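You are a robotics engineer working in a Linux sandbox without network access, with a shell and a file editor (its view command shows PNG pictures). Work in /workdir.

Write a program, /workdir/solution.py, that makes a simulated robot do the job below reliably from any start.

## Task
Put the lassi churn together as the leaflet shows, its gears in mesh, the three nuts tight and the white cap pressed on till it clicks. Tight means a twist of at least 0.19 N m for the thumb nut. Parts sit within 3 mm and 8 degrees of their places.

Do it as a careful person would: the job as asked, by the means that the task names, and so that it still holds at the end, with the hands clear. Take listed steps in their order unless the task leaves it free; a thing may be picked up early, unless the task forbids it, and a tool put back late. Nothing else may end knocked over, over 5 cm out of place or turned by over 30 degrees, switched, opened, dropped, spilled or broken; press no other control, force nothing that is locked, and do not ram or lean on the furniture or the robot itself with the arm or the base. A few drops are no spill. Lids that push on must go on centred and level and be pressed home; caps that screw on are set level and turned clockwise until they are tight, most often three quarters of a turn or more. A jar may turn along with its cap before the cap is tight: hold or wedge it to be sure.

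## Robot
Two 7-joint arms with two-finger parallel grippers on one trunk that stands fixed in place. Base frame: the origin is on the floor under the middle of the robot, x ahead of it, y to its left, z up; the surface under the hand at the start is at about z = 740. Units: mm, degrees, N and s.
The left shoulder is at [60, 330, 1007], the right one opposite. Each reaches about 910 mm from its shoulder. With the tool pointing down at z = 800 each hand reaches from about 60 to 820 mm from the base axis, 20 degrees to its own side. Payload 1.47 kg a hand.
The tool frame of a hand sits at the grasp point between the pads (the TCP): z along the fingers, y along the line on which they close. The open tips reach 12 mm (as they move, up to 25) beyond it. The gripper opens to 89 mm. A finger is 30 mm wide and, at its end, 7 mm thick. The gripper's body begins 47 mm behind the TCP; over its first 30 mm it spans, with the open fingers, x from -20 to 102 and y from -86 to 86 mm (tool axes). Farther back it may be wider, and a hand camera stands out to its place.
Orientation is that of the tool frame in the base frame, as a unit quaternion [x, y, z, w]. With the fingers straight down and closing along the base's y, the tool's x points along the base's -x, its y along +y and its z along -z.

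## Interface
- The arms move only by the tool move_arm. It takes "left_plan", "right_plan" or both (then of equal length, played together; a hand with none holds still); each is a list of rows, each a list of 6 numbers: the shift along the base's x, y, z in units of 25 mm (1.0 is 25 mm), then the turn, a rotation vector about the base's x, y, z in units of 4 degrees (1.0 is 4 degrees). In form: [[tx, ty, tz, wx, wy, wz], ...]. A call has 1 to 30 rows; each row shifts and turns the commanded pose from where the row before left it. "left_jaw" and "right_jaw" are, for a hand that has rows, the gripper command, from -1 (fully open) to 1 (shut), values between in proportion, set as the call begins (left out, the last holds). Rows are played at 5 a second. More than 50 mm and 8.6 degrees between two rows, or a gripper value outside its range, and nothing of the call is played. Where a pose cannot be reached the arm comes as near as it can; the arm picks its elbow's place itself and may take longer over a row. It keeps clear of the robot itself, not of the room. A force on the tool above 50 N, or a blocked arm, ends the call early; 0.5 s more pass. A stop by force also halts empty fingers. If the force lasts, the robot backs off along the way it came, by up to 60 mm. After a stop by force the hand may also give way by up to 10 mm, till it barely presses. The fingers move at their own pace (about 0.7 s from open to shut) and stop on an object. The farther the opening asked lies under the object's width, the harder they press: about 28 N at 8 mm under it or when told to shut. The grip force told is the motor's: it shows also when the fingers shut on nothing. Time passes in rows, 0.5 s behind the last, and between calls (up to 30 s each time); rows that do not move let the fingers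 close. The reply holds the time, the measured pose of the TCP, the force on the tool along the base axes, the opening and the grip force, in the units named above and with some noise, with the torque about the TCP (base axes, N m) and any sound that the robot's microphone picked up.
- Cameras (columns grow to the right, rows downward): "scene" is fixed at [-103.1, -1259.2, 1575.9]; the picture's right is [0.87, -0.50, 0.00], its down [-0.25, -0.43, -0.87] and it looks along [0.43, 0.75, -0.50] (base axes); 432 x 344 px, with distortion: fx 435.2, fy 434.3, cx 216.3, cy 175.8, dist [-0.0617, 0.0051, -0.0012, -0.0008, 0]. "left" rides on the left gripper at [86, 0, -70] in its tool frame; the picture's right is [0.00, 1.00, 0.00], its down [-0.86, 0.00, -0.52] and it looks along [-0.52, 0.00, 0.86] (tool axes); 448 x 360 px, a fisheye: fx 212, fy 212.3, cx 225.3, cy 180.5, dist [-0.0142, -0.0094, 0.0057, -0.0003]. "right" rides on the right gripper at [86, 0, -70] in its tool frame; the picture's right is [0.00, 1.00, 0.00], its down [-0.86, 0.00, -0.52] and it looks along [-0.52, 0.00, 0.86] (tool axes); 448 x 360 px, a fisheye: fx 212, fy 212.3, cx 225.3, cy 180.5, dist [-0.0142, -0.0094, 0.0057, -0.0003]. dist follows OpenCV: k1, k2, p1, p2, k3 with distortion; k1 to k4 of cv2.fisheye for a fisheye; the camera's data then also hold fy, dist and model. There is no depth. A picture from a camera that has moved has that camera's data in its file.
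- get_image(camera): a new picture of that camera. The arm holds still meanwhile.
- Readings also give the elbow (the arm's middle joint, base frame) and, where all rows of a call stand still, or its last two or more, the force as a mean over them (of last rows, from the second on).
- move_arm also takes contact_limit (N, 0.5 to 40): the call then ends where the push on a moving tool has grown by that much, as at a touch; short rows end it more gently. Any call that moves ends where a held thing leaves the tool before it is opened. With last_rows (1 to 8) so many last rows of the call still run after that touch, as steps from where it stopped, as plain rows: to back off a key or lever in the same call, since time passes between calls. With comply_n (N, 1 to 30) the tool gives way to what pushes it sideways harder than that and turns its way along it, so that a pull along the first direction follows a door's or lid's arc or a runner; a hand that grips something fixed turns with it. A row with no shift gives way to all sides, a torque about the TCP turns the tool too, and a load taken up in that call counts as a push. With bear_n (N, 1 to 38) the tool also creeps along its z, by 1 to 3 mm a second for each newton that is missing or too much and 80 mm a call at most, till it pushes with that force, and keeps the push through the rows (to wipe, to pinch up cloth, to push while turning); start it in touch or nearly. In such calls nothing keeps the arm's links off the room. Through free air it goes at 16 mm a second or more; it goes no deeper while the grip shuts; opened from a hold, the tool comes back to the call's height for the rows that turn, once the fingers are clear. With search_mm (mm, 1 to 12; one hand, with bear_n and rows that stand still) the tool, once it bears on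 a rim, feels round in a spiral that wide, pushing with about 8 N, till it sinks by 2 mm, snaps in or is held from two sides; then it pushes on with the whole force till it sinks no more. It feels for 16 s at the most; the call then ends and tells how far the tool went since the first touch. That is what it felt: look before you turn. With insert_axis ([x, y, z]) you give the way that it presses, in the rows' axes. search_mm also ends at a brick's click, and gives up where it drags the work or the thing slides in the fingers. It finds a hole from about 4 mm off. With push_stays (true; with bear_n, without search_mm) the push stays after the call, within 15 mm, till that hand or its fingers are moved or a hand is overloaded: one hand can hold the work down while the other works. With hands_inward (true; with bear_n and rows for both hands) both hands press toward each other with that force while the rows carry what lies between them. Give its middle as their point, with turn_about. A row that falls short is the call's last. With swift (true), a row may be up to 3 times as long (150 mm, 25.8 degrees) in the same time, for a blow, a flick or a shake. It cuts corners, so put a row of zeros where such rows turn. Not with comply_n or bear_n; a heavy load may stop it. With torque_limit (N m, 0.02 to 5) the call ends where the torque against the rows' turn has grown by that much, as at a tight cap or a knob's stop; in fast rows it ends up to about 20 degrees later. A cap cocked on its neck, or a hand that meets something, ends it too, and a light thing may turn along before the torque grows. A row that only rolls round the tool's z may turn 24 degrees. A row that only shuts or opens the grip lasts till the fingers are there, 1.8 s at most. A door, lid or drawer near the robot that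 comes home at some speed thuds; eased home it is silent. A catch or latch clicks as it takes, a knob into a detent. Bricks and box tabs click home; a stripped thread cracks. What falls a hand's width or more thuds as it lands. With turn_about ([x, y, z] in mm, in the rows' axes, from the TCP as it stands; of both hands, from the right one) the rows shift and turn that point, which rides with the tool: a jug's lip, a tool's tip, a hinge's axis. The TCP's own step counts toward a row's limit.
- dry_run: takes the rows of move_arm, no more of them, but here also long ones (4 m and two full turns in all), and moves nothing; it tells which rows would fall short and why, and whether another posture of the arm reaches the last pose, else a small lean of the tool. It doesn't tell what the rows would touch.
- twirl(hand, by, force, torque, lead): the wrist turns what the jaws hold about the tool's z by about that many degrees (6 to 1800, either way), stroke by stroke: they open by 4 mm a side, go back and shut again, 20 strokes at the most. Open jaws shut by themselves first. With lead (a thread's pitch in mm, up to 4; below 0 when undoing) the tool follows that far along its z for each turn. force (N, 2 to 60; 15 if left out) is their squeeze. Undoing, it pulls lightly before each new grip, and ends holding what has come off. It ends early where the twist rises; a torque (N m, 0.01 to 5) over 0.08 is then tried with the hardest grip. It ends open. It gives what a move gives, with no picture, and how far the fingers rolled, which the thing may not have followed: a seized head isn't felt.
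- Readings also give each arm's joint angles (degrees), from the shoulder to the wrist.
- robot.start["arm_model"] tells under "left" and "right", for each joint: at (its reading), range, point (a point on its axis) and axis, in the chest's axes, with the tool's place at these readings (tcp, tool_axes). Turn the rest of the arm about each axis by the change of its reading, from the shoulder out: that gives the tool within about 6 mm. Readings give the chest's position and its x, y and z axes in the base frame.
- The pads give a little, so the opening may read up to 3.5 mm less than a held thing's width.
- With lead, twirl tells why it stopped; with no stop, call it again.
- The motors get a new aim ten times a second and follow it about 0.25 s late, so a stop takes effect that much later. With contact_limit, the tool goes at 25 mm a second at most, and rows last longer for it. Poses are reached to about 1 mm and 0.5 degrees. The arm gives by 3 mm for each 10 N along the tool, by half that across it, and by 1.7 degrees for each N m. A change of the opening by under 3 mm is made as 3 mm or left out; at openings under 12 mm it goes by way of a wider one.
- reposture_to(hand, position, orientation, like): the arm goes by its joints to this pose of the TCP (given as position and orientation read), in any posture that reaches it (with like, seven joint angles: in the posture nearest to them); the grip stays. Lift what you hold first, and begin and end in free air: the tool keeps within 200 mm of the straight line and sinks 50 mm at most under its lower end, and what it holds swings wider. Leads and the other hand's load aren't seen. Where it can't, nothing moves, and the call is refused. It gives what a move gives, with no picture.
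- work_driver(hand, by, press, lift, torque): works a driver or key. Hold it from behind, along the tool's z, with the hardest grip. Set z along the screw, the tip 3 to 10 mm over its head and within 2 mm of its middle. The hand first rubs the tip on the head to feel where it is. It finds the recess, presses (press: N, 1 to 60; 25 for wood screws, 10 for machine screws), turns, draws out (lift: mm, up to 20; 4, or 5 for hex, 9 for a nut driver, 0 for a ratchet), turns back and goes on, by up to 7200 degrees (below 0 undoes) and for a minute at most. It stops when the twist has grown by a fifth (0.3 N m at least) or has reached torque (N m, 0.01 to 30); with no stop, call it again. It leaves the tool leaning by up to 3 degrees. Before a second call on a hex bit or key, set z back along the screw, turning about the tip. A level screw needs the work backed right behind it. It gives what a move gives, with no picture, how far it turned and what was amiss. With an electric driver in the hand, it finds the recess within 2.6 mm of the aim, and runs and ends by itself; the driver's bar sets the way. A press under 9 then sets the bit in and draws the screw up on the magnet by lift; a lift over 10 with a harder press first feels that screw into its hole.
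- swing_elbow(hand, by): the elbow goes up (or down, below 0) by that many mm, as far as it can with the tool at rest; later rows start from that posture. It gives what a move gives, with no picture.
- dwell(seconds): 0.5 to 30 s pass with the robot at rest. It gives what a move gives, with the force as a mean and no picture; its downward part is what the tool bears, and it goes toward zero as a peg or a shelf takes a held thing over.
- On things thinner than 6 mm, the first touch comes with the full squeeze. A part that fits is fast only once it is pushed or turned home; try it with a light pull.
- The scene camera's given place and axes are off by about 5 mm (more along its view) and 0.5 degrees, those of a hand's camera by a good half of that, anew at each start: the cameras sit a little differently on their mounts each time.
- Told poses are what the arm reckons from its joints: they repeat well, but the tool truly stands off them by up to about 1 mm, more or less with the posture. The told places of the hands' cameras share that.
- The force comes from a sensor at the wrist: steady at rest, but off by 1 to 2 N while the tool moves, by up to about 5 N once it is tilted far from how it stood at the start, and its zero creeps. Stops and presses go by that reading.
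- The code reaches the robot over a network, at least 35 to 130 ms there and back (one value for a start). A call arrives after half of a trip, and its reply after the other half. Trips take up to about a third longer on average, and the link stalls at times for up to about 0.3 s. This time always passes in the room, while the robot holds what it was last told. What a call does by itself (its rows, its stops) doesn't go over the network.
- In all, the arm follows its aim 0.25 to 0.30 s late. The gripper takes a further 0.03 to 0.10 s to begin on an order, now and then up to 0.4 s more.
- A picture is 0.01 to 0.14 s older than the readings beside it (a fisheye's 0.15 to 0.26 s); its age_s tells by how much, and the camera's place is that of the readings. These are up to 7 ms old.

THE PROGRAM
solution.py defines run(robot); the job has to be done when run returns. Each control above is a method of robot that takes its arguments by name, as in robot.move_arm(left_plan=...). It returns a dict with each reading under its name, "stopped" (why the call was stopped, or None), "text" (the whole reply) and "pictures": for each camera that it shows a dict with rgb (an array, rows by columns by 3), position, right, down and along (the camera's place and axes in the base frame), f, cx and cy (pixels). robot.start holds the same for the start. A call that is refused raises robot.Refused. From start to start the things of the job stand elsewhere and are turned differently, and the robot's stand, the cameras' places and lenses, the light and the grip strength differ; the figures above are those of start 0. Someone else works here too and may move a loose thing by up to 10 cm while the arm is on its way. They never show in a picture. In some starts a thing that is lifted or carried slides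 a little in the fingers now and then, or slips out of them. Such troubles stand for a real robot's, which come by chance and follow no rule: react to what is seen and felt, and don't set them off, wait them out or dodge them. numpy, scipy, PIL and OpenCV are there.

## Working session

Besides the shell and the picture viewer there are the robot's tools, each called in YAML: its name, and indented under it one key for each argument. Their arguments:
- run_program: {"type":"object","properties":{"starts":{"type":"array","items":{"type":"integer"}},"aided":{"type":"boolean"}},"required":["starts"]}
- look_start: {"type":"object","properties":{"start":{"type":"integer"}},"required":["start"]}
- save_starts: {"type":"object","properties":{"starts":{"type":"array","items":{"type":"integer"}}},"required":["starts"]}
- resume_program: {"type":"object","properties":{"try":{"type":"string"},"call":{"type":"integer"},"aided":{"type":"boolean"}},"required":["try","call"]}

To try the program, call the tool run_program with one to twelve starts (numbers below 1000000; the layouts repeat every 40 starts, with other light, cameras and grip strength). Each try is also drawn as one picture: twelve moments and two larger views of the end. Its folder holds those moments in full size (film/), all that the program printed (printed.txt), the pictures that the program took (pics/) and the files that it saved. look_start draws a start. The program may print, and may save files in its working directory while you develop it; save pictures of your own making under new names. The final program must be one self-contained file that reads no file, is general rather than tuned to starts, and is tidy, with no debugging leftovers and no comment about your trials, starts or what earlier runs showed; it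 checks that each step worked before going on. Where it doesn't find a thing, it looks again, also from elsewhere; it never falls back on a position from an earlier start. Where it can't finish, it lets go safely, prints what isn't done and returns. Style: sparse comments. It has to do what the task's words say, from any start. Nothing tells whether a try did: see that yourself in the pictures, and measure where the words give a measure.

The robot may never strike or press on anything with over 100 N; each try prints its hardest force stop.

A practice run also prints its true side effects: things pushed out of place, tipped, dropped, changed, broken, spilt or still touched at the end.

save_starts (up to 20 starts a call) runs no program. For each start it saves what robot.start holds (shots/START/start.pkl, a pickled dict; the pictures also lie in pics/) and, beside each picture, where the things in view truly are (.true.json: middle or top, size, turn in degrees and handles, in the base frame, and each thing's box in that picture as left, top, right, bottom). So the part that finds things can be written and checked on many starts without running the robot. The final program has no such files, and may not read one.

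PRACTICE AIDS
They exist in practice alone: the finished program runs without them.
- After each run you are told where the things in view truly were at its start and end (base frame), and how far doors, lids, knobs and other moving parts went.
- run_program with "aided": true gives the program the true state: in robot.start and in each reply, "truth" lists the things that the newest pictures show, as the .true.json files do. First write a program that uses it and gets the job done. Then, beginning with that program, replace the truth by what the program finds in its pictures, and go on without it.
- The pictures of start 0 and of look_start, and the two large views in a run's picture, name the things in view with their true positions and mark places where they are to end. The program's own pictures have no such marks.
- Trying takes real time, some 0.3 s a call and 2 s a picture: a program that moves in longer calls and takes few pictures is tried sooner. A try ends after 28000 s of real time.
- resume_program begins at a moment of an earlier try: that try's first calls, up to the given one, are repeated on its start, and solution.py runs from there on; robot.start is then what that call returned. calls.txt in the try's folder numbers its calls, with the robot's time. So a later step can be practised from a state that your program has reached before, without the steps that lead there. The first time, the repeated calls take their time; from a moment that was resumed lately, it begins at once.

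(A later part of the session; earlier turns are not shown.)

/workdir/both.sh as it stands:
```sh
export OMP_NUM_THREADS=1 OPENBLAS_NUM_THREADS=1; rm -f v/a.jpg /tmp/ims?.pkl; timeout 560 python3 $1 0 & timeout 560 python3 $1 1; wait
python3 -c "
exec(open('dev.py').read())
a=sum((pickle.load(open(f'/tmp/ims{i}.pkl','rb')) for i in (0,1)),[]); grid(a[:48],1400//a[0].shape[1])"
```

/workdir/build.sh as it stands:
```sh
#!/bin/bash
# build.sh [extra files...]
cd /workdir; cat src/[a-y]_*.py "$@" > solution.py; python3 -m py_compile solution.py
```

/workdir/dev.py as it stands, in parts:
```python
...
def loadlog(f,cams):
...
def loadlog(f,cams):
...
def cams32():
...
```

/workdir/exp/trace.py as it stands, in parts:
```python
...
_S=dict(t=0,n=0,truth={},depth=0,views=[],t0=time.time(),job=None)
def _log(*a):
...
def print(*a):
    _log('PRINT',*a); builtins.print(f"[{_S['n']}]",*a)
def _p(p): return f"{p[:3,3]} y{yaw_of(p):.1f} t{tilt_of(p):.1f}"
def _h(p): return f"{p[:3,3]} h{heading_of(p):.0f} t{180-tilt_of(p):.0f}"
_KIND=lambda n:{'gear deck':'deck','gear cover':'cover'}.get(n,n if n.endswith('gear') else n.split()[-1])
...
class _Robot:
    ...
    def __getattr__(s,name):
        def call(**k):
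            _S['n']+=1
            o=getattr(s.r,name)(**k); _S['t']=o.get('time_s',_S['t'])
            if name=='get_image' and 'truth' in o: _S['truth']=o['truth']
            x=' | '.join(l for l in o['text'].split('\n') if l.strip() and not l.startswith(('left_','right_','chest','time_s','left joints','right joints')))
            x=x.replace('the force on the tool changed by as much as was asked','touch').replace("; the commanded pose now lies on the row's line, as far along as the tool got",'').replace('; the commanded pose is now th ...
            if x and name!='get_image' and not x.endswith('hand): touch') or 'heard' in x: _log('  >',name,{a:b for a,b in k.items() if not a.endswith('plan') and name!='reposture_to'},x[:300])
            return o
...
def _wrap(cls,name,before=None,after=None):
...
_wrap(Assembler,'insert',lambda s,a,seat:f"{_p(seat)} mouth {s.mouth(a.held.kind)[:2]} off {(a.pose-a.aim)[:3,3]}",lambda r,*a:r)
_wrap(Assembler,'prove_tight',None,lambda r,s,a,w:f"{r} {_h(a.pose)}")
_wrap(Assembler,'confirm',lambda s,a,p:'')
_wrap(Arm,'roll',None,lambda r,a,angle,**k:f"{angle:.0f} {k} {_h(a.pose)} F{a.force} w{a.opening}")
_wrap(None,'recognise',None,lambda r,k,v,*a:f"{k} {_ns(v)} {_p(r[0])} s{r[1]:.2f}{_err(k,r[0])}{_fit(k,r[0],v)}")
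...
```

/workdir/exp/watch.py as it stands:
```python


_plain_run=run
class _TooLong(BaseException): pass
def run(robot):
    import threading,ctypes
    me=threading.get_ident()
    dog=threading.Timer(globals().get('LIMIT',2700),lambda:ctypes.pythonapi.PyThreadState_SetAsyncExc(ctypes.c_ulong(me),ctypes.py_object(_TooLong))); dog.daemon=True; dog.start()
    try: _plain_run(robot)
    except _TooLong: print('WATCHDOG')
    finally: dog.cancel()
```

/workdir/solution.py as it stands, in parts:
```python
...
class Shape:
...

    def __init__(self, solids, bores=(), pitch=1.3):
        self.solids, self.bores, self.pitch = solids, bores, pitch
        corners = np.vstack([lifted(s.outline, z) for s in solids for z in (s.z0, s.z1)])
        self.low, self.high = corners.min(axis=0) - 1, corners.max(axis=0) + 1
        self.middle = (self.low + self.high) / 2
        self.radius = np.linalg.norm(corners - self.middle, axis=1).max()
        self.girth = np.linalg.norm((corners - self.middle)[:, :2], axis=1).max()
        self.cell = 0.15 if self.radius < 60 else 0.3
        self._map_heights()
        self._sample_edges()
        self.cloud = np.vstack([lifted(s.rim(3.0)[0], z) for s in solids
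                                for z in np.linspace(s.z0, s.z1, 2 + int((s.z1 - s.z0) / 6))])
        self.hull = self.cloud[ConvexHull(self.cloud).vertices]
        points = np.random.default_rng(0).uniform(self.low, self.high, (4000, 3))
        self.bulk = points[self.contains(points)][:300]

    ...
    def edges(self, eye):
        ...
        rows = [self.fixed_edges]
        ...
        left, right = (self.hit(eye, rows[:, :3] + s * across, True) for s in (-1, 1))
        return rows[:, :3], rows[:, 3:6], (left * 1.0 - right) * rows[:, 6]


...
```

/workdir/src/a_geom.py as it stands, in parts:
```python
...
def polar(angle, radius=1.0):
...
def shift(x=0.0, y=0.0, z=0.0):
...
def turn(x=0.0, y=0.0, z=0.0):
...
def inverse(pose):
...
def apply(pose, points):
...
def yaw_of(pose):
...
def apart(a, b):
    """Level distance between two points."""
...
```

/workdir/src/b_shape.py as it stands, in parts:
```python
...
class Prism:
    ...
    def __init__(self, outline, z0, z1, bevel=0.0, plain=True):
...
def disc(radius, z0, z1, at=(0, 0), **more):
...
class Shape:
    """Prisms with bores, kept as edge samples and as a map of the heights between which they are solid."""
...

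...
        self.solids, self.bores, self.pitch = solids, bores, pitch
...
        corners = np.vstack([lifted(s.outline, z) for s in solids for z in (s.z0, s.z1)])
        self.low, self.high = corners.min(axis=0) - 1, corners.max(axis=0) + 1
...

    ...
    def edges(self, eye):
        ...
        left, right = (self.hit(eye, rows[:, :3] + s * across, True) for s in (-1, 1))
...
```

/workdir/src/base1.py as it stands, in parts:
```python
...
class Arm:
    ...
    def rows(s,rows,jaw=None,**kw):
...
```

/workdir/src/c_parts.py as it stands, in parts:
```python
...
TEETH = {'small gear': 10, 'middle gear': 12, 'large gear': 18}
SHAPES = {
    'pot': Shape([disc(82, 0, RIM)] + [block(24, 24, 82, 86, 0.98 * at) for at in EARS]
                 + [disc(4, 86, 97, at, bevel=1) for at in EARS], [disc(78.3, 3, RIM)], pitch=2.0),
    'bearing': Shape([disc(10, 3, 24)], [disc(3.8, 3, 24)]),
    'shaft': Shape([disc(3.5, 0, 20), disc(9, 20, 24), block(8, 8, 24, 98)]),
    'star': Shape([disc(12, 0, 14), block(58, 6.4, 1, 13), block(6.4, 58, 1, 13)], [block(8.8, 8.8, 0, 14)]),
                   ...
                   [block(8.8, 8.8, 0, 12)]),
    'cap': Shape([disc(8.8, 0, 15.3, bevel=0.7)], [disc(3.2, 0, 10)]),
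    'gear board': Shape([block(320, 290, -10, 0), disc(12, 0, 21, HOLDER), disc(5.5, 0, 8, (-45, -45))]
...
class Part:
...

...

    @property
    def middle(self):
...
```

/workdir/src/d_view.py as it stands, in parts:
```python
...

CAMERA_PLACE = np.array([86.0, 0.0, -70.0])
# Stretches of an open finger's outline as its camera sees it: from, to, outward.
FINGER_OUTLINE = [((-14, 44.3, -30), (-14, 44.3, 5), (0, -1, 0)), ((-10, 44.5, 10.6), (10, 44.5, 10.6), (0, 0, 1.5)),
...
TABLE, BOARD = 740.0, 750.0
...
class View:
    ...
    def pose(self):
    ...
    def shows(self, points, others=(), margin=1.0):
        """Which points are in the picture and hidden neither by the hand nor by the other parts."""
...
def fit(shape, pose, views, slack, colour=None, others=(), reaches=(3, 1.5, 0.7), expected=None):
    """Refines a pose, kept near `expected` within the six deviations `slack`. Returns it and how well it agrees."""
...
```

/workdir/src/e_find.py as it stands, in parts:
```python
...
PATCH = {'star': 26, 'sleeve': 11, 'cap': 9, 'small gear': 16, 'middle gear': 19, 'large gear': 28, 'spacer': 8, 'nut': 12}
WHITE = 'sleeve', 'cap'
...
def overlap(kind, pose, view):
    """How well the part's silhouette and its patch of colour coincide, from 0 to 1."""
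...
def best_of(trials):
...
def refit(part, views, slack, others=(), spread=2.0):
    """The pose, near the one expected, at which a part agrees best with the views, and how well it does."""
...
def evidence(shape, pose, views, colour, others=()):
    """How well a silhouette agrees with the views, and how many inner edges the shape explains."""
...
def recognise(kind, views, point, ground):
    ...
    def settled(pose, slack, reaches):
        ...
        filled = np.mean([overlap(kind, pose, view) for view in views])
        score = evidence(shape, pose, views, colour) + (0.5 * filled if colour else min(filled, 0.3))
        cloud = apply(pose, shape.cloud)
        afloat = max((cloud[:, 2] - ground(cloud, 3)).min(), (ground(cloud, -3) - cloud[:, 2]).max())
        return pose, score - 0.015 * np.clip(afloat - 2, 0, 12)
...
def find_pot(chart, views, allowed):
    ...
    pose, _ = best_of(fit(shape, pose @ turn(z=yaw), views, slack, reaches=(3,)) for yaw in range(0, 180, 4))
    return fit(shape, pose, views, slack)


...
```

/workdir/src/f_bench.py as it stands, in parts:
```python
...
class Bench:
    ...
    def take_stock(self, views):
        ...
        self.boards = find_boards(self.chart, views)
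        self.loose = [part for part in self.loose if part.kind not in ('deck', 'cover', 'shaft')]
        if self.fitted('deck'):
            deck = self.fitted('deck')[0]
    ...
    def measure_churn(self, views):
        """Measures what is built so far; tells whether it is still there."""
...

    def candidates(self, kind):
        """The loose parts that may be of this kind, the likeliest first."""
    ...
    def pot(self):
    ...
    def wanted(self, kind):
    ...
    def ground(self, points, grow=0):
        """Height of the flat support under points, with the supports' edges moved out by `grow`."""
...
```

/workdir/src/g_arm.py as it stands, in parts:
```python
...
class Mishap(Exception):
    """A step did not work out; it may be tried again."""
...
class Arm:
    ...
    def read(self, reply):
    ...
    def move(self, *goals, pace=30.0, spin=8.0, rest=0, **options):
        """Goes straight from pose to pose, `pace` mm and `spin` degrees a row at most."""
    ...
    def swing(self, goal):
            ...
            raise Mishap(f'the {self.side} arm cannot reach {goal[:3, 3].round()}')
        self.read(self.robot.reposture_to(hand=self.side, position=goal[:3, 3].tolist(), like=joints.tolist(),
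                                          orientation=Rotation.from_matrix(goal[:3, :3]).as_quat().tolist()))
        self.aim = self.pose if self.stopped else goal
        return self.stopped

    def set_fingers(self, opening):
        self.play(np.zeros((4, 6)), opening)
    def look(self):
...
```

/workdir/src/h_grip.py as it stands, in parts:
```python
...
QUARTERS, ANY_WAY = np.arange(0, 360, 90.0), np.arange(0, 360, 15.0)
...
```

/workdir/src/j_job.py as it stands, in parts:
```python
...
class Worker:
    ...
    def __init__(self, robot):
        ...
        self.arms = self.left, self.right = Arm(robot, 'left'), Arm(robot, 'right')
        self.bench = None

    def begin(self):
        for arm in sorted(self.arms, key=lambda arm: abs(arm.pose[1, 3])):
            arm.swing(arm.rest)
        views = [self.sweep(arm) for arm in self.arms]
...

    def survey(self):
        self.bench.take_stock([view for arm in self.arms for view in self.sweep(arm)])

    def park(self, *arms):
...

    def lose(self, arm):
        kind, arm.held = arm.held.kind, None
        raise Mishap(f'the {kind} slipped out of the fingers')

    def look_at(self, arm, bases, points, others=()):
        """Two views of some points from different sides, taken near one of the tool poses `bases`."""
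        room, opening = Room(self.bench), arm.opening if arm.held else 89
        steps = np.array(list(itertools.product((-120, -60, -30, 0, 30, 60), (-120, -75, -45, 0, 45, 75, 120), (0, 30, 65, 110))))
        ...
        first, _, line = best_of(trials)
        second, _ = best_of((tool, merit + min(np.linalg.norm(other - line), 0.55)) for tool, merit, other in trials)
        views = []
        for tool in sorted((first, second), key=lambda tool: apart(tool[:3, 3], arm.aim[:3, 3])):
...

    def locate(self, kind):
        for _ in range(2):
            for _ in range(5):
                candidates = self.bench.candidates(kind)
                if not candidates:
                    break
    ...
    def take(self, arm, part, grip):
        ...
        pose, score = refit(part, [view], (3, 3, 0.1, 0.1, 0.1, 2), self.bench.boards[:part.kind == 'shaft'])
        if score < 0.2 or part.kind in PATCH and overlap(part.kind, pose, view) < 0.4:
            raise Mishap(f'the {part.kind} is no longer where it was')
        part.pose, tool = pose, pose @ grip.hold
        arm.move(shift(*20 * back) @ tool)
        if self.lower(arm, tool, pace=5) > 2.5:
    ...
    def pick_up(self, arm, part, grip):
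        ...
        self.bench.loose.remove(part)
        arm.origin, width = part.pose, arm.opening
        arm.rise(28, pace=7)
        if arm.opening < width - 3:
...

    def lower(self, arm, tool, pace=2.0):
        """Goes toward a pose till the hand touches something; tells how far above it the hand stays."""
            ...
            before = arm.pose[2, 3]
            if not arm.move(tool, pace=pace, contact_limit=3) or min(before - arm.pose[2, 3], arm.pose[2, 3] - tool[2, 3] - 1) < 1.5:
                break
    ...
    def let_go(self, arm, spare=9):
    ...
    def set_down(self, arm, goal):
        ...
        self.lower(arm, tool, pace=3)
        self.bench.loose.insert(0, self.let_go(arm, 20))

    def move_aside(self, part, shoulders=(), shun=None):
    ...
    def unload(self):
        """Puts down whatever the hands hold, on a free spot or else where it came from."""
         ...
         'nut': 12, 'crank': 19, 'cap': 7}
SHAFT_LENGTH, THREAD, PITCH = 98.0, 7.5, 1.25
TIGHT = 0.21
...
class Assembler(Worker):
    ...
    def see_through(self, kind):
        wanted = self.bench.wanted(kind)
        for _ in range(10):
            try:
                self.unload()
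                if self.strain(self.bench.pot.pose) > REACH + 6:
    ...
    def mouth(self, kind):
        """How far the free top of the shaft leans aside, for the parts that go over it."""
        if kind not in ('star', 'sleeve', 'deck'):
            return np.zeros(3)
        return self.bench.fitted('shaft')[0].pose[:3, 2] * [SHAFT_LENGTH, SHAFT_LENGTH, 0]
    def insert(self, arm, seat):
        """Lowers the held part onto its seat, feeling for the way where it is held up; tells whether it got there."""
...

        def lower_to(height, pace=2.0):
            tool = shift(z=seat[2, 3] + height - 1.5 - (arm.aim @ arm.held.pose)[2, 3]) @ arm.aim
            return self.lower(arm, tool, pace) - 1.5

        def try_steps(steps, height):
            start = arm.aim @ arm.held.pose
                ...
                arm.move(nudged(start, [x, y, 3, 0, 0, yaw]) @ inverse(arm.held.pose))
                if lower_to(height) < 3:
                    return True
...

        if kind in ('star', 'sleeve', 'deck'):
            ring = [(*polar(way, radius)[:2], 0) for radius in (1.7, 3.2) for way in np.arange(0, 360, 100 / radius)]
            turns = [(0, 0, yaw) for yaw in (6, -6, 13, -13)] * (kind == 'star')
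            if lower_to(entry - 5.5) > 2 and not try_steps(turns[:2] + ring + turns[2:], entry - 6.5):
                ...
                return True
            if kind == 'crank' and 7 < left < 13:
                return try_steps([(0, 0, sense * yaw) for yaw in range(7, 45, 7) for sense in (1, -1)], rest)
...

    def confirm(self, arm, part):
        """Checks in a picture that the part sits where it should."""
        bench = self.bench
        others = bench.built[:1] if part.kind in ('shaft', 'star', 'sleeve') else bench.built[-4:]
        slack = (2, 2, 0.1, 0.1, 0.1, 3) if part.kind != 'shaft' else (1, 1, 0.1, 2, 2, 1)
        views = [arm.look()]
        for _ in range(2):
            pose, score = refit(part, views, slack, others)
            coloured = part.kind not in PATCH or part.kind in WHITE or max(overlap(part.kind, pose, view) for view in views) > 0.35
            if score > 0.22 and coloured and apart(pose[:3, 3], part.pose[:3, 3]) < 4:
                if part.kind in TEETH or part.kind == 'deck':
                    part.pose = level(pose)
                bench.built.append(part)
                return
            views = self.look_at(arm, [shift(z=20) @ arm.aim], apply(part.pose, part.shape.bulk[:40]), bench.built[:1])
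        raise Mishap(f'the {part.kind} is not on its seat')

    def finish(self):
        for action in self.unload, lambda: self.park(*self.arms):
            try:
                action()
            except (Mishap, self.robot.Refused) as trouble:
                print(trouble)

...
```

View /workdir/v/a.jpg

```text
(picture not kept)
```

```bash
cd /workdir && python3 - <<'E'
f='src/b_shape.py'; s=open(f).read()
s=s.replace('''    def __init__(self, solids, bores=(), pitch=1.3):
        self.solids, self.bores, self.pitch = solids, bores, pitch
''','''    def __init__(self, solids, bores=(), pitch=1.3, rounded=None):
        self.solids, self.bores, self.pitch = solids, bores, pitch
        self.rounded = rounded  # the height of a shoulder that shows only in silhouette
''')
s=s.replace('''        return rows[:, :3], rows[:, 3:6], (left * 1.0 - right) * rows[:, 6]
''','''        keep = (rows[:, 2] != self.rounded) | (left != right)
        return rows[keep, :3], rows[keep, 3:6], ((left * 1.0 - right) * rows[:, 6])[keep]
''')
open(f,'w').write(s)
E
cat > t1.py <<'E'
from dev import *
V=loadlog('runs/005_start32/log.pkl',cams32())
at=np.array([471,-316.4,758]); vs=sorted([v for v in V if v.side=='right' and v.shows(at[None]+polar(ANY_WAY,12)).all()],key=lambda v:np.linalg.norm(v.pose[:3,3]-at))[:5]
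C=[SHAPES['cap']]+[Shape([disc(r,0,h),disc(t,h,H)],[disc(3.2,0,10)],rounded=h) for r,h,t,H in ((9,12.5,7,16),(9,12,7,15.5),(8.8,12.5,7,15.5),(8.8,12,7,15),(8.8,13,7,16),(8.8,12,6.7,15.5))]
for sh in C:
    r=[best_of(fit(sh,shift(471+dx,-316.4+dy,750),[v],(3,3,.01,.01,.01,.01)) for dx in(-1,1) for dy in (-1,1)) for v in vs]; print([round(s,2) for p,s in r],(np.array([p[:2,3] for p,s in r])-at[:2]).round(1).tolist())
E
python3 t1.py
```

```text
[0.59, 0.55, 0.58, 0.48, 0.56] [[-0.3, -1.0], [0.1, -1.3], [0.4, -0.4], [1.0, -0.4], [0.3, -1.7]]
[0.63, 0.48, 0.73, 0.56, 0.45] [[0.2, -1.1], [0.1, -1.2], [1.4, -0.9], [1.3, -0.5], [0.9, -2.4]]
[0.65, 0.49, 0.71, 0.58, 0.5] [[0.6, -1.2], [1.2, -1.3], [1.3, -1.0], [1.2, -1.0], [0.5, -1.9]]
[0.62, 0.48, 0.62, 0.58, 0.52] [[0.4, -1.1], [1.2, -1.2], [1.4, -0.9], [1.2, -0.9], [0.2, -1.7]]
[0.6, 0.5, 0.59, 0.59, 0.59] [[0.7, -1.2], [1.8, -1.3], [1.4, -0.9], [1.1, -1.3], [0.6, -2.2]]
[0.63, 0.51, 0.65, 0.56, 0.43] [[-0.0, -1.0], [-0.5, -1.2], [1.4, -0.8], [1.3, -0.5], [0.0, -1.6]]
[0.56, 0.46, 0.55, 0.51, 0.51] [[0.5, -1.1], [1.4, -1.3], [1.5, -0.9], [1.2, -1.1], [0.3, -1.9]]
```

```bash
cd /workdir && cat exp/e7.py exp/e8.py | head -50; tail -32 runs/015_start32/printed.txt | cut -c1-220
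```

```text
def run(robot):
    L,R=arms(robot)
    def roll(a,step=24,**k):
        n=int(np.ceil(abs(a)/step)); return R.play([[0,0,0,0,0,a/n]]*n,**k)
    R.set_fingers(36); roll(130); R.set_fingers(0); R.play(np.zeros((4,6))); st(R,'shut')
    for k in range(14):
        R.play([[0,0,0,0,0,-3]]+[[0]*6]*4); print(round(heading_of(R.pose),1),R.moment[2],R.force,R.opening)
    truth(robot,'nut','pot','deck')
    R.set_fingers(36); toz(R,950); over(R,400,-450,90,980)
    over(L,410,20,83.6); toz(L,800,opening=40); C=shift(410,20,742.3)@turn(z=83.6)@turn(y=6.6); v=view(L,'pre crank')
    for k in 0,1: C=seen(v,'crank',C,(4,4,2,4,4,4))
    T=C@shift(z=3.5+tip_reach(21))@pointing(0); L.move(shift(z=20)@T); L.move(T,pace=4,contact_limit=3); L.set_fingers(0); st(L,'crank'); G=inverse(L.pose)@C; toz(L,900,pace=15)
    g=shift(597.6,-54.6,830)@turn(z=-90); goal=g@shift(z=30)@turn(z=-90); T=goal@inverse(G); over(L,T[0,3],T[1,3],heading_of(T),970); L.move(shift(z=30)@T)
    v=view(L,'hover crank'); g=seen(v,'large gear',g,(2,2,.5,.5,.5,3)); G=inverse(L.pose)@seen(v,'crank',L.pose@G,(2,2,2,3,3,3)); truth(robot,'crank','large')
    goal=g@shift(z=30)@turn(z=-90)
    if put(L,G,goal,25,3)>1.5: L.play(np.zeros((3,6)),bear_n=4,search_mm=3); st(L,'search')
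    L.set_fingers(36); toz(L,940); snap(L,'crank on'); truth(robot,'crank','large'); over(L,400,400,90,980)
    G=take(R,'cap',shift(474,-318,750),90,17,6); goal=g@shift(z=42); T=shift(*goal[:3,3])@inverse(G); over(R,T[0,3],T[1,3],90,970); R.move(shift(z=18)@T)
    v=view(R,'hover cap'); g=seen(v,'large gear',g,(2,2,.5,.5,.5,3)); G=inverse(R.pose)@seen(v,'cap',R.pose@G,(2,2,1,1,1,3))
    put(R,G,shift(*apply(g,[0,0,42])),13,2); truth(robot,'crank','large')
    for k in range(16):
        R.play([[0,0,-1,0,0,0]]+[[0]*6]*3); st(R,'press')
        if R.force[2]>30: break
    truth(robot,'crank','large'); R.set_fingers(30); toz(R,950); snap(R,'cap on')
def run(robot):
    L,R=arms(robot)
    def roll(a,step=24,**k):
        n=int(np.ceil(abs(a)/step)); return R.play([[0,0,0,0,0,a/n]]*n,**k)
    def tr():
        o=robot.dwell(seconds=.5); return [(t['name'][-4:],t['yaw']) for t in o['truth'] if t['name'][-3:] in('pot','eck') or 'nut' in t['name'] and t['centre'][1]<-40 and t['centre'][2]>800],o['right_moment'][2],o['right_grip_force']
    for lim,step in (.15,3),(.2,3),(.25,3),(.3,3),(.35,3),(.4,3),(.5,6):
        R.set_fingers(36); roll(wrap(160-heading_of(R.pose))+1); R.set_fingers(0); R.play(np.zeros((3,6))); m0=R.moment[2]; h0=heading_of(R.pose)
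        s=roll(-90,step,torque_limit=lim); print(lim,'m0',m0,'turned',round(wrap(heading_of(R.pose)-h0),1),'m',R.moment[2],R.force,R.opening,extra(R)[:70],tr())
    R.set_fingers(36); roll(wrap(160-heading_of(R.pose))+1)
    R.read(robot.twirl(hand='right',by=120,force=28,torque=0.3,lead=1.25)); R.aim=R.pose; st(R,'twirl'); print(tr())
search [596.9 -53.8 899.4] hd -179.4 F [-1.9  0.8 -0.6] M [-0.07, -0.11, 0.01] w 20.8 the left tool went since the first touch: [-1.9, 0.2, -8.6] | stopped in row 3 (left hand): it sank and bears again, or is held from t
   T large gear [598.0, -54.0, 856.0] -91.0 0 [830.0, 881.0]
   T churn crank [562.0, -54.0, 883.0] 179.0 12 [855.0, 911.0]
   T crank cap [474.0, -318.0, 758.0] 166.0 0 [750.0, 765.0]
   seen cap [ 473.3 -318.7  750. ] [-0.7 -0.7  0.  -0.  -0.  -0.1] 0.48
pick cap [ 473.3 -318.6  781.4] hd 90.0 F [-0.3 -0.1 -0.3] M [0.01, -0.03, 0.02] w 17.9 
 lifted [ 473.4 -318.9  810.8] hd 90.0 F [-0.1 -0.1 -0.3] M [0.02, -0.02, 0.01] w 17.9 
   seen large gear [597.9 -53.8 830.1] [ 1.5 -0.7  0.   0.1 -0.3 -0.4] 0.37
   seen cap [596.3 -53.7 891.2] [-0.5 -1.1  0.8  0.   0.2  0.1] 0.53
  put left 9.8 [599.  -52.3 912.5] [-0.2 -0.1  0. ] [-0.01, -0.03, 0.01]
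   T large gear [598.0, -54.0, 856.0] -91.0 0 [830.0, 881.0]
   T churn crank [562.0, -54.0, 881.0] 179.0 10 [854.0, 907.0]
   T crank cap [599.0, -52.0, 889.0] 166.0 0 [881.0, 897.0]
press [599.1 -52.4 912.4] hd 90.0 F [-0.5 -0.5  1.9] M [-0.01, -0.03, 0.01] w 17.9 
press [598.9 -52.5 911.9] hd 90.0 F [-0.5 -0.8  2.3] M [0.02, -0.03, 0.02] w 17.9 
press [598.8 -52.8 911.6] hd 90.0 F [-1.3 -1.4  3.7] M [0.0, -0.01, 0.01] w 17.9 
press [598.7 -53.5 911. ] hd 90.0 F [-1.9 -1.9  4.8] M [-0.03, 0.03, 0.01] w 17.9 
press [598.4 -52.8 907.9] hd 90.0 F [-0.8 -1.5  0. ] M [-0.05, -0.01, 0.01] w 17.9 
press [598.4 -53.1 907.5] hd 90.0 F [-0.7 -1.3  1.6] M [-0.07, -0.03, 0.02] w 17.9 
press [598.7 -53.1 907.5] hd 90.0 F [-2.3 -2.8  3.7] M [-0.09, 0.03, 0.02] w 17.9 
press [598.6 -53.4 907.4] hd 90.0 F [-1.9 -2.2  4.6] M [-0.07, 0.05, 0.01] w 17.9 
press [598.6 -53.3 907.4] hd 90.0 F [-2.4 -3.5  6.3] M [-0.12, 0.05, 0.02] w 17.9 
press [598.6 -53.3 907.4] hd 90.0 F [-2.5 -3.5  6.4] M [-0.11, 0.04, 0.01] w 17.9 
press [598.7 -53.3 907.3] hd 89.9 F [-3.8 -4.4  9.1] M [-0.14, 0.08, 0.02] w 17.9 
press [598.8 -53.4 907.3] hd 89.9 F [-4.4 -4.8 10.5] M [-0.14, 0.09, 0.01] w 17.9 
press [598.9 -53.4 907.2] hd 89.9 F [-4.3 -4.8 10.4] M [-0.14, 0.08, 0.02] w 17.9 
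press [599.  -53.4 907.2] hd 89.9 F [-5.1 -5.1 12. ] M [-0.17, 0.11, 0.02] w 17.9 
press [599.  -53.4 907.1] hd 89.9 F [-5.8 -5.5 13.3] M [-0.16, 0.13, 0.02] w 17.9 
press [599.  -53.5 906.3] hd 89.9 F [-6.5 -5.8 14.2] M [-0.19, 0.21, 0.02] w 17.9 heard: snap
   T large gear [599.0, -53.0, 856.0] -90.0 0 [830.0, 882.0]
   T churn crank [564.0, -53.0, 881.0] 180.0 2 [861.0, 901.0]
   T crank cap [599.0, -53.0, 883.0] 166.0 1 [875.0, 890.0]
```

```bash
cd /workdir && cat > ed.py <<'E'
def sub(f,*pairs):
    f='/workdir/'+(f if '/' in f else [x for x in __import__('glob').glob('src/*.py',root_dir='/workdir') if x.startswith('src/'+f)][0]); s=open(f).read()
    for a,b in zip(pairs[::2],pairs[1::2]):
        if isinstance(a,tuple): i=s.index(a[0]); a=s[i:s.index(a[1],i)] if a[1] else s[i:]
        assert s.count(a)==1,(s.count(a),a); s=s.replace(a,b)
    open(f,'w').write(s)
E
python3 - <<'E'
from ed import sub
sub('c_',"Shape([disc(8.8, 0, 15.3, bevel=0.7)], [disc(3.2, 0, 10)])","Shape([disc(9, 0, 12), disc(7, 12, 15.5)], [disc(3.2, 0, 10)], rounded=12)",
"    'bearing': Shape([disc(10, 3, 24)], [disc(3.8, 3, 24)]),\n","")
sub('d_',"CAMERA_PLACE = np.array([86.0, 0.0, -70.0])\n","")
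sub('e_',"""    return fit(shape, pose, views, slack)
""","""    pose, score = fit(shape, pose, views, slack)
    return shift(*pose[:2, 3], TABLE) @ turn(z=yaw_of(pose)), score
""",
"""        score = evidence(shape, pose, views, colour) + (0.5 * filled if colour else min(filled, 0.3))
""","""        score = evidence(shape, pose, views, colour)
        score = score + 0.5 * filled if colour else score * shape.girth / 11 + 2 * min(filled, 0.25) - 0.2
""")
sub('f_',"""        self.loose = [part for part in self.loose if part.kind not in ('deck', 'cover', 'shaft')]
""","""        self.loose = [part for part in self.loose if part.kind not in ('deck', 'cover', 'shaft', *WHITE)]
""",
('    def candidates','    @property'),'''    def candidates(self, kind, near):
        """The loose parts that may be of this kind, the nearest first."""
        found = [part for part in self.loose if part.kind == kind or not part.sure and {kind, part.kind} <= {*WHITE}]
        return sorted(found, key=lambda part: apart(part.middle, near))

''')
sub('g_',('        self.read(self.robot.reposture_to','        self.aim = self.pose if self.stopped'),'''        try:
            self.read(self.robot.reposture_to(hand=self.side, position=goal[:3, 3].tolist(), like=joints.tolist(),
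                                              orientation=Rotation.from_matrix(goal[:3, :3]).as_quat().tolist()))
        except self.robot.Refused:
            return self.move(goal)
''')
sub('j_',"""        self.bench = None

    def begin""","""        self.bench = None
        self.focus = None  # where the next part is looked for first
        self.surveys = 0

    def begin""",
"""    def survey(self):
""","""    def survey(self):
        self.surveys += 1
""",
('    def lose(','    def look_at'),'''    def lose(self, arm):
        kind, arm.held = arm.held.kind, None
        self.focus = arm.pose[:3, 3]
        self.bench.loose.append(Part(kind, shift(*self.focus[:2], self.bench.ground(self.focus)), False))
        raise Mishap(f'the {kind} slipped out of the fingers')

''',
"""        second, _ = best_of((tool, merit + min(np.linalg.norm(other - line), 0.55)) for tool, merit, other in trials)
""","""        second, _ = best_of((tool, merit + min(np.linalg.norm(other - line), 0.55) + tool[:3, 0] @ first[:3, 0])
                            for tool, merit, other in trials)
""",
"""            for _ in range(5):
                candidates = self.bench.candidates(kind)
""","""            for _ in range(6):
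                candidates = self.bench.candidates(kind, self.focus)
""",
"""    def locate(self, kind):
        for _ in range(2):
""","""    def locate(self, kind):
        while self.surveys < 6:
""",
"""        if score < 0.2 or part.kind in PATCH and overlap(part.kind, pose, view) < 0.4:
            raise Mishap(f'the {part.kind} is no longer where it was')
        part.pose, tool = pose, pose @ grip.hold
""","""        if score < 0.2 or part.kind in PATCH and overlap(part.kind, pose, view) < (0.1 if part.kind in WHITE else 0.4):
            raise Mishap(f'the {part.kind} is no longer where it was')
        tool = pose @ grip.hold
""",
"""        arm.origin, width = part.pose, arm.opening
""","""        arm.origin, width = arm.pose @ arm.held.pose, arm.opening
""",
"""    def lower(self, arm, tool, pace=2.0):""","""    def lower(self, arm, tool, pace=2.0, force=3):""",
"arm.move(tool, pace=pace, contact_limit=3) or","arm.move(tool, pace=pace, contact_limit=force) or",
"""        self.bench.loose.insert(0, self.let_go(arm, 20))
""","""        self.bench.loose.append(self.let_go(arm, 20))
        self.focus = goal[:3, 3]
""",
"""        for _ in range(10):
            try:
                self.unload()""","""        self.focus, self.surveys = self.bench.boards[0].middle, 0
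        for _ in range(16):
            try:
                self.unload()""",
('        def lower_to(','        def try_steps'),'''        def lower_to(height, pace=2.0):
            tool = shift(z=seat[2, 3] + height - 1.5 - (arm.aim @ arm.held.pose)[2, 3]) @ arm.aim
            return self.lower(arm, tool, pace, 3 if kind in ON_SHAFT else 6) - 1.5

''',
"""        if kind not in ('star', 'sleeve', 'deck'):
""","""        if kind not in ON_SHAFT:
""",
"""        if kind in ('star', 'sleeve', 'deck'):
            ring = [(*polar(way, radius)[:2], 0) for radius in (1.7, 3.2) for way in np.arange(0, 360, 100 / radius)]
""","""        ring = [(*polar(way, radius)[:2], 0) for radius in (1.7, 3.2) for way in np.arange(0, 350, 102 / radius)]
        if kind in ON_SHAFT:
""",
"""            if kind == 'crank' and 7 < left < 13:""","""            if kind in ('nut', 'cap'):
                return try_steps(ring, rest)
            if kind == 'crank' and 7 < left < 13:""",
"""                if lower_to(height) < 3:""","""                if lower_to(height) < 2.7:""",
"SHAFT_LENGTH, THREAD, PITCH =","ON_SHAFT = 'star', 'sleeve', 'deck'\nSHAFT_LENGTH, THREAD, PITCH =",
('    def confirm(','    def finish'),'''    def confirm(self, arm, part):
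        """Checks in a picture that the part sits where it should."""
        bench = self.bench
        others = bench.built[:1] if part.kind in ('shaft', 'star', 'sleeve') else bench.built[-4:]
        slack = {'shaft': (1, 1, 0.1, 2, 2, 1), 'crank': (2, 2, 0.1, 5, 5, 3)}.get(part.kind, (2, 2, 0.1, 0.1, 0.1, 3))
        if part.kind == 'crank':
            part.pose = part.pose @ turn(y=9)  # droops till the cap holds it
        views = [arm.look()]
        for _ in range(3):
            pose, score = refit(part, views, slack, others)
            coloured = part.kind not in PATCH or part.kind in WHITE or max(overlap(part.kind, pose, view) for view in views) > 0.35
            if score > 0.22 and coloured and apart(pose[:3, 3], part.pose[:3, 3]) < 4:
                if part.kind in TEETH or part.kind == 'deck':
                    part.pose = shift(*pose[:2, 3], part.pose[2, 3]) @ turn(z=yaw_of(pose))
                bench.built.append(part)
                return
            views = self.look_at(arm, [shift(z=10) @ arm.aim], apply(part.pose, part.shape.bulk[:40]), bench.built[:1])
            on_pot = inverse(bench.pot.pose) @ part.pose
            bench.measure_churn(views)
            part.pose = bench.pot.pose @ on_pot
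        raise Mishap(f'the {part.kind} is not on its seat')

''')
sub('exp/watch.py',"2700","5400")
sub('exp/trace.py',"""    _log('PRINT',*a); builtins.print(f"[{_S['n']}]",*a)
""","""    _log('PRINT',*a)
    if str(a[0]).startswith(('The ','Stopped','WATCH')): builtins.print(*a)
""",
"""_wrap(Assembler,'prove_tight'""","""_pt=Assembler.prove_tight
def _pt2(s,a,w):
    if s.bench.wanted('nut')==1:
        a.read(s.robot.twirl(hand=a.side,by=120,force=60,torque=0.28,lead=PITCH)); a.aim=a.pose; _log('twirled',a.stopped,_h(a.pose),a.opening)
    return _pt(s,a,w)
Assembler.prove_tight=_pt2
_wrap(Assembler,'prove_tight'""",
"""            _S['n']+=1
            o=getattr(s.r,name)(**k);""","""            try: o=getattr(s.r,name)(**k)
            except s.Refused as e: _log('REFUSED',name,e); raise
            _S['n']+=1;""",
"""_wrap(Arm,'roll',None,lambda r,a,angle,**k:f"{angle:.0f} {k} {_h(a.pose)} F{a.force} w{a.opening}")""",
"""_roll=Arm.roll
def _roll2(a,angle,**k):
    r=_roll(a,angle,**k)
    if angle>0: _log(f"roll {angle:.0f} {_h(a.pose)} F{a.force} w{a.opening}")
    return r
Arm.roll=_roll2""")
E
./build.sh exp/trace.py exp/watch.py && bash both.sh t_white.py; bash both.sh t_find.py 2>&1 | grep -v front
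```

```text
175 ['sleeve t0 s1.06', 'cap t144 s0.78']
45 ['sleeve t0 s1.25', 'cap t143 s0.88']
45 spacer ['sleeve t43 s0.72', 'cap t0 s0.81']
58 ['sleeve t0 s1.20', 'cap t180 s0.89']
58 spacer ['sleeve t66 s0.30', 'cap t0 s0.30']
75 ['sleeve t0 s1.18', 'cap t139 s0.85']
75 spacer ['sleeve t0 s0.24', 'cap t180 s0.33']
113 ['sleeve t0 s0.61', 'cap t0 s0.83']
119 ['sleeve t0 s0.95', 'cap t0 s0.74']
130 ['sleeve t18 s0.93', 'cap t180 s0.76']
47 ['sleeve t84 s0.89', 'cap t180 s0.66']
47 spacer ['sleeve t0 s0.16', 'cap t17 s0.26']
69 ['sleeve t0 s1.16', 'cap t141 s0.82']
69 spacer ['sleeve t0 s0.47', 'cap t180 s0.55']
77 ['sleeve t0 s1.12', 'cap t160 s0.79']
77 spacer ['sleeve t0 s0.38', 'cap t0 s0.47']
   sle 84/90 e2.6 y0 s0.89; lar 0/0 e1.8 y10 s1.14; spa 88/90 e2.0 y0 s0.77; cra 5/6 e0.9 y-0 s1.16;  24s
   sta 0/0 e5.4 y-0 s1.45; sta 0/0 e3.1 y0 s1.44; mid 0/0 e2.6 y0 s1.31; cra 6/6 e2.1 y-0 s1.13;  25s
   sle 0/0 e2.5 y0 s1.13; sma 37/35 e1.5 y0 s1.19; lar 0/0 e1.1 y10 s1.30; cra 111/113 e1.0 y12 s1.31;  21s
   sta 11/11 e2.1 y1 s1.24; mid 20/20 e0.4 y2 s1.14; cra 22/20 e2.7 y1 s1.03; nut 180/180 e0.5 y0 s1.51;  24s
   sta 12/13 e3.9 y0 s1.27; sta 14/15 e3.1 y-1 s1.13; cra 13/13 e0.9 y2 s1.03; nut 57/56 e0.9 y0 s1.20;  25s
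   sta 17/17 e4.9 y-1 s1.08; sta 0/0 e4.4 y-0 s1.22; spa 88/90 e0.7 y0 s0.78; cra 5/6 e2.1 y1 s1.10; nut 58/53 e0.5 y0 s1.18; nut 39/38 e0.5 y0 s1.24;  21s
```

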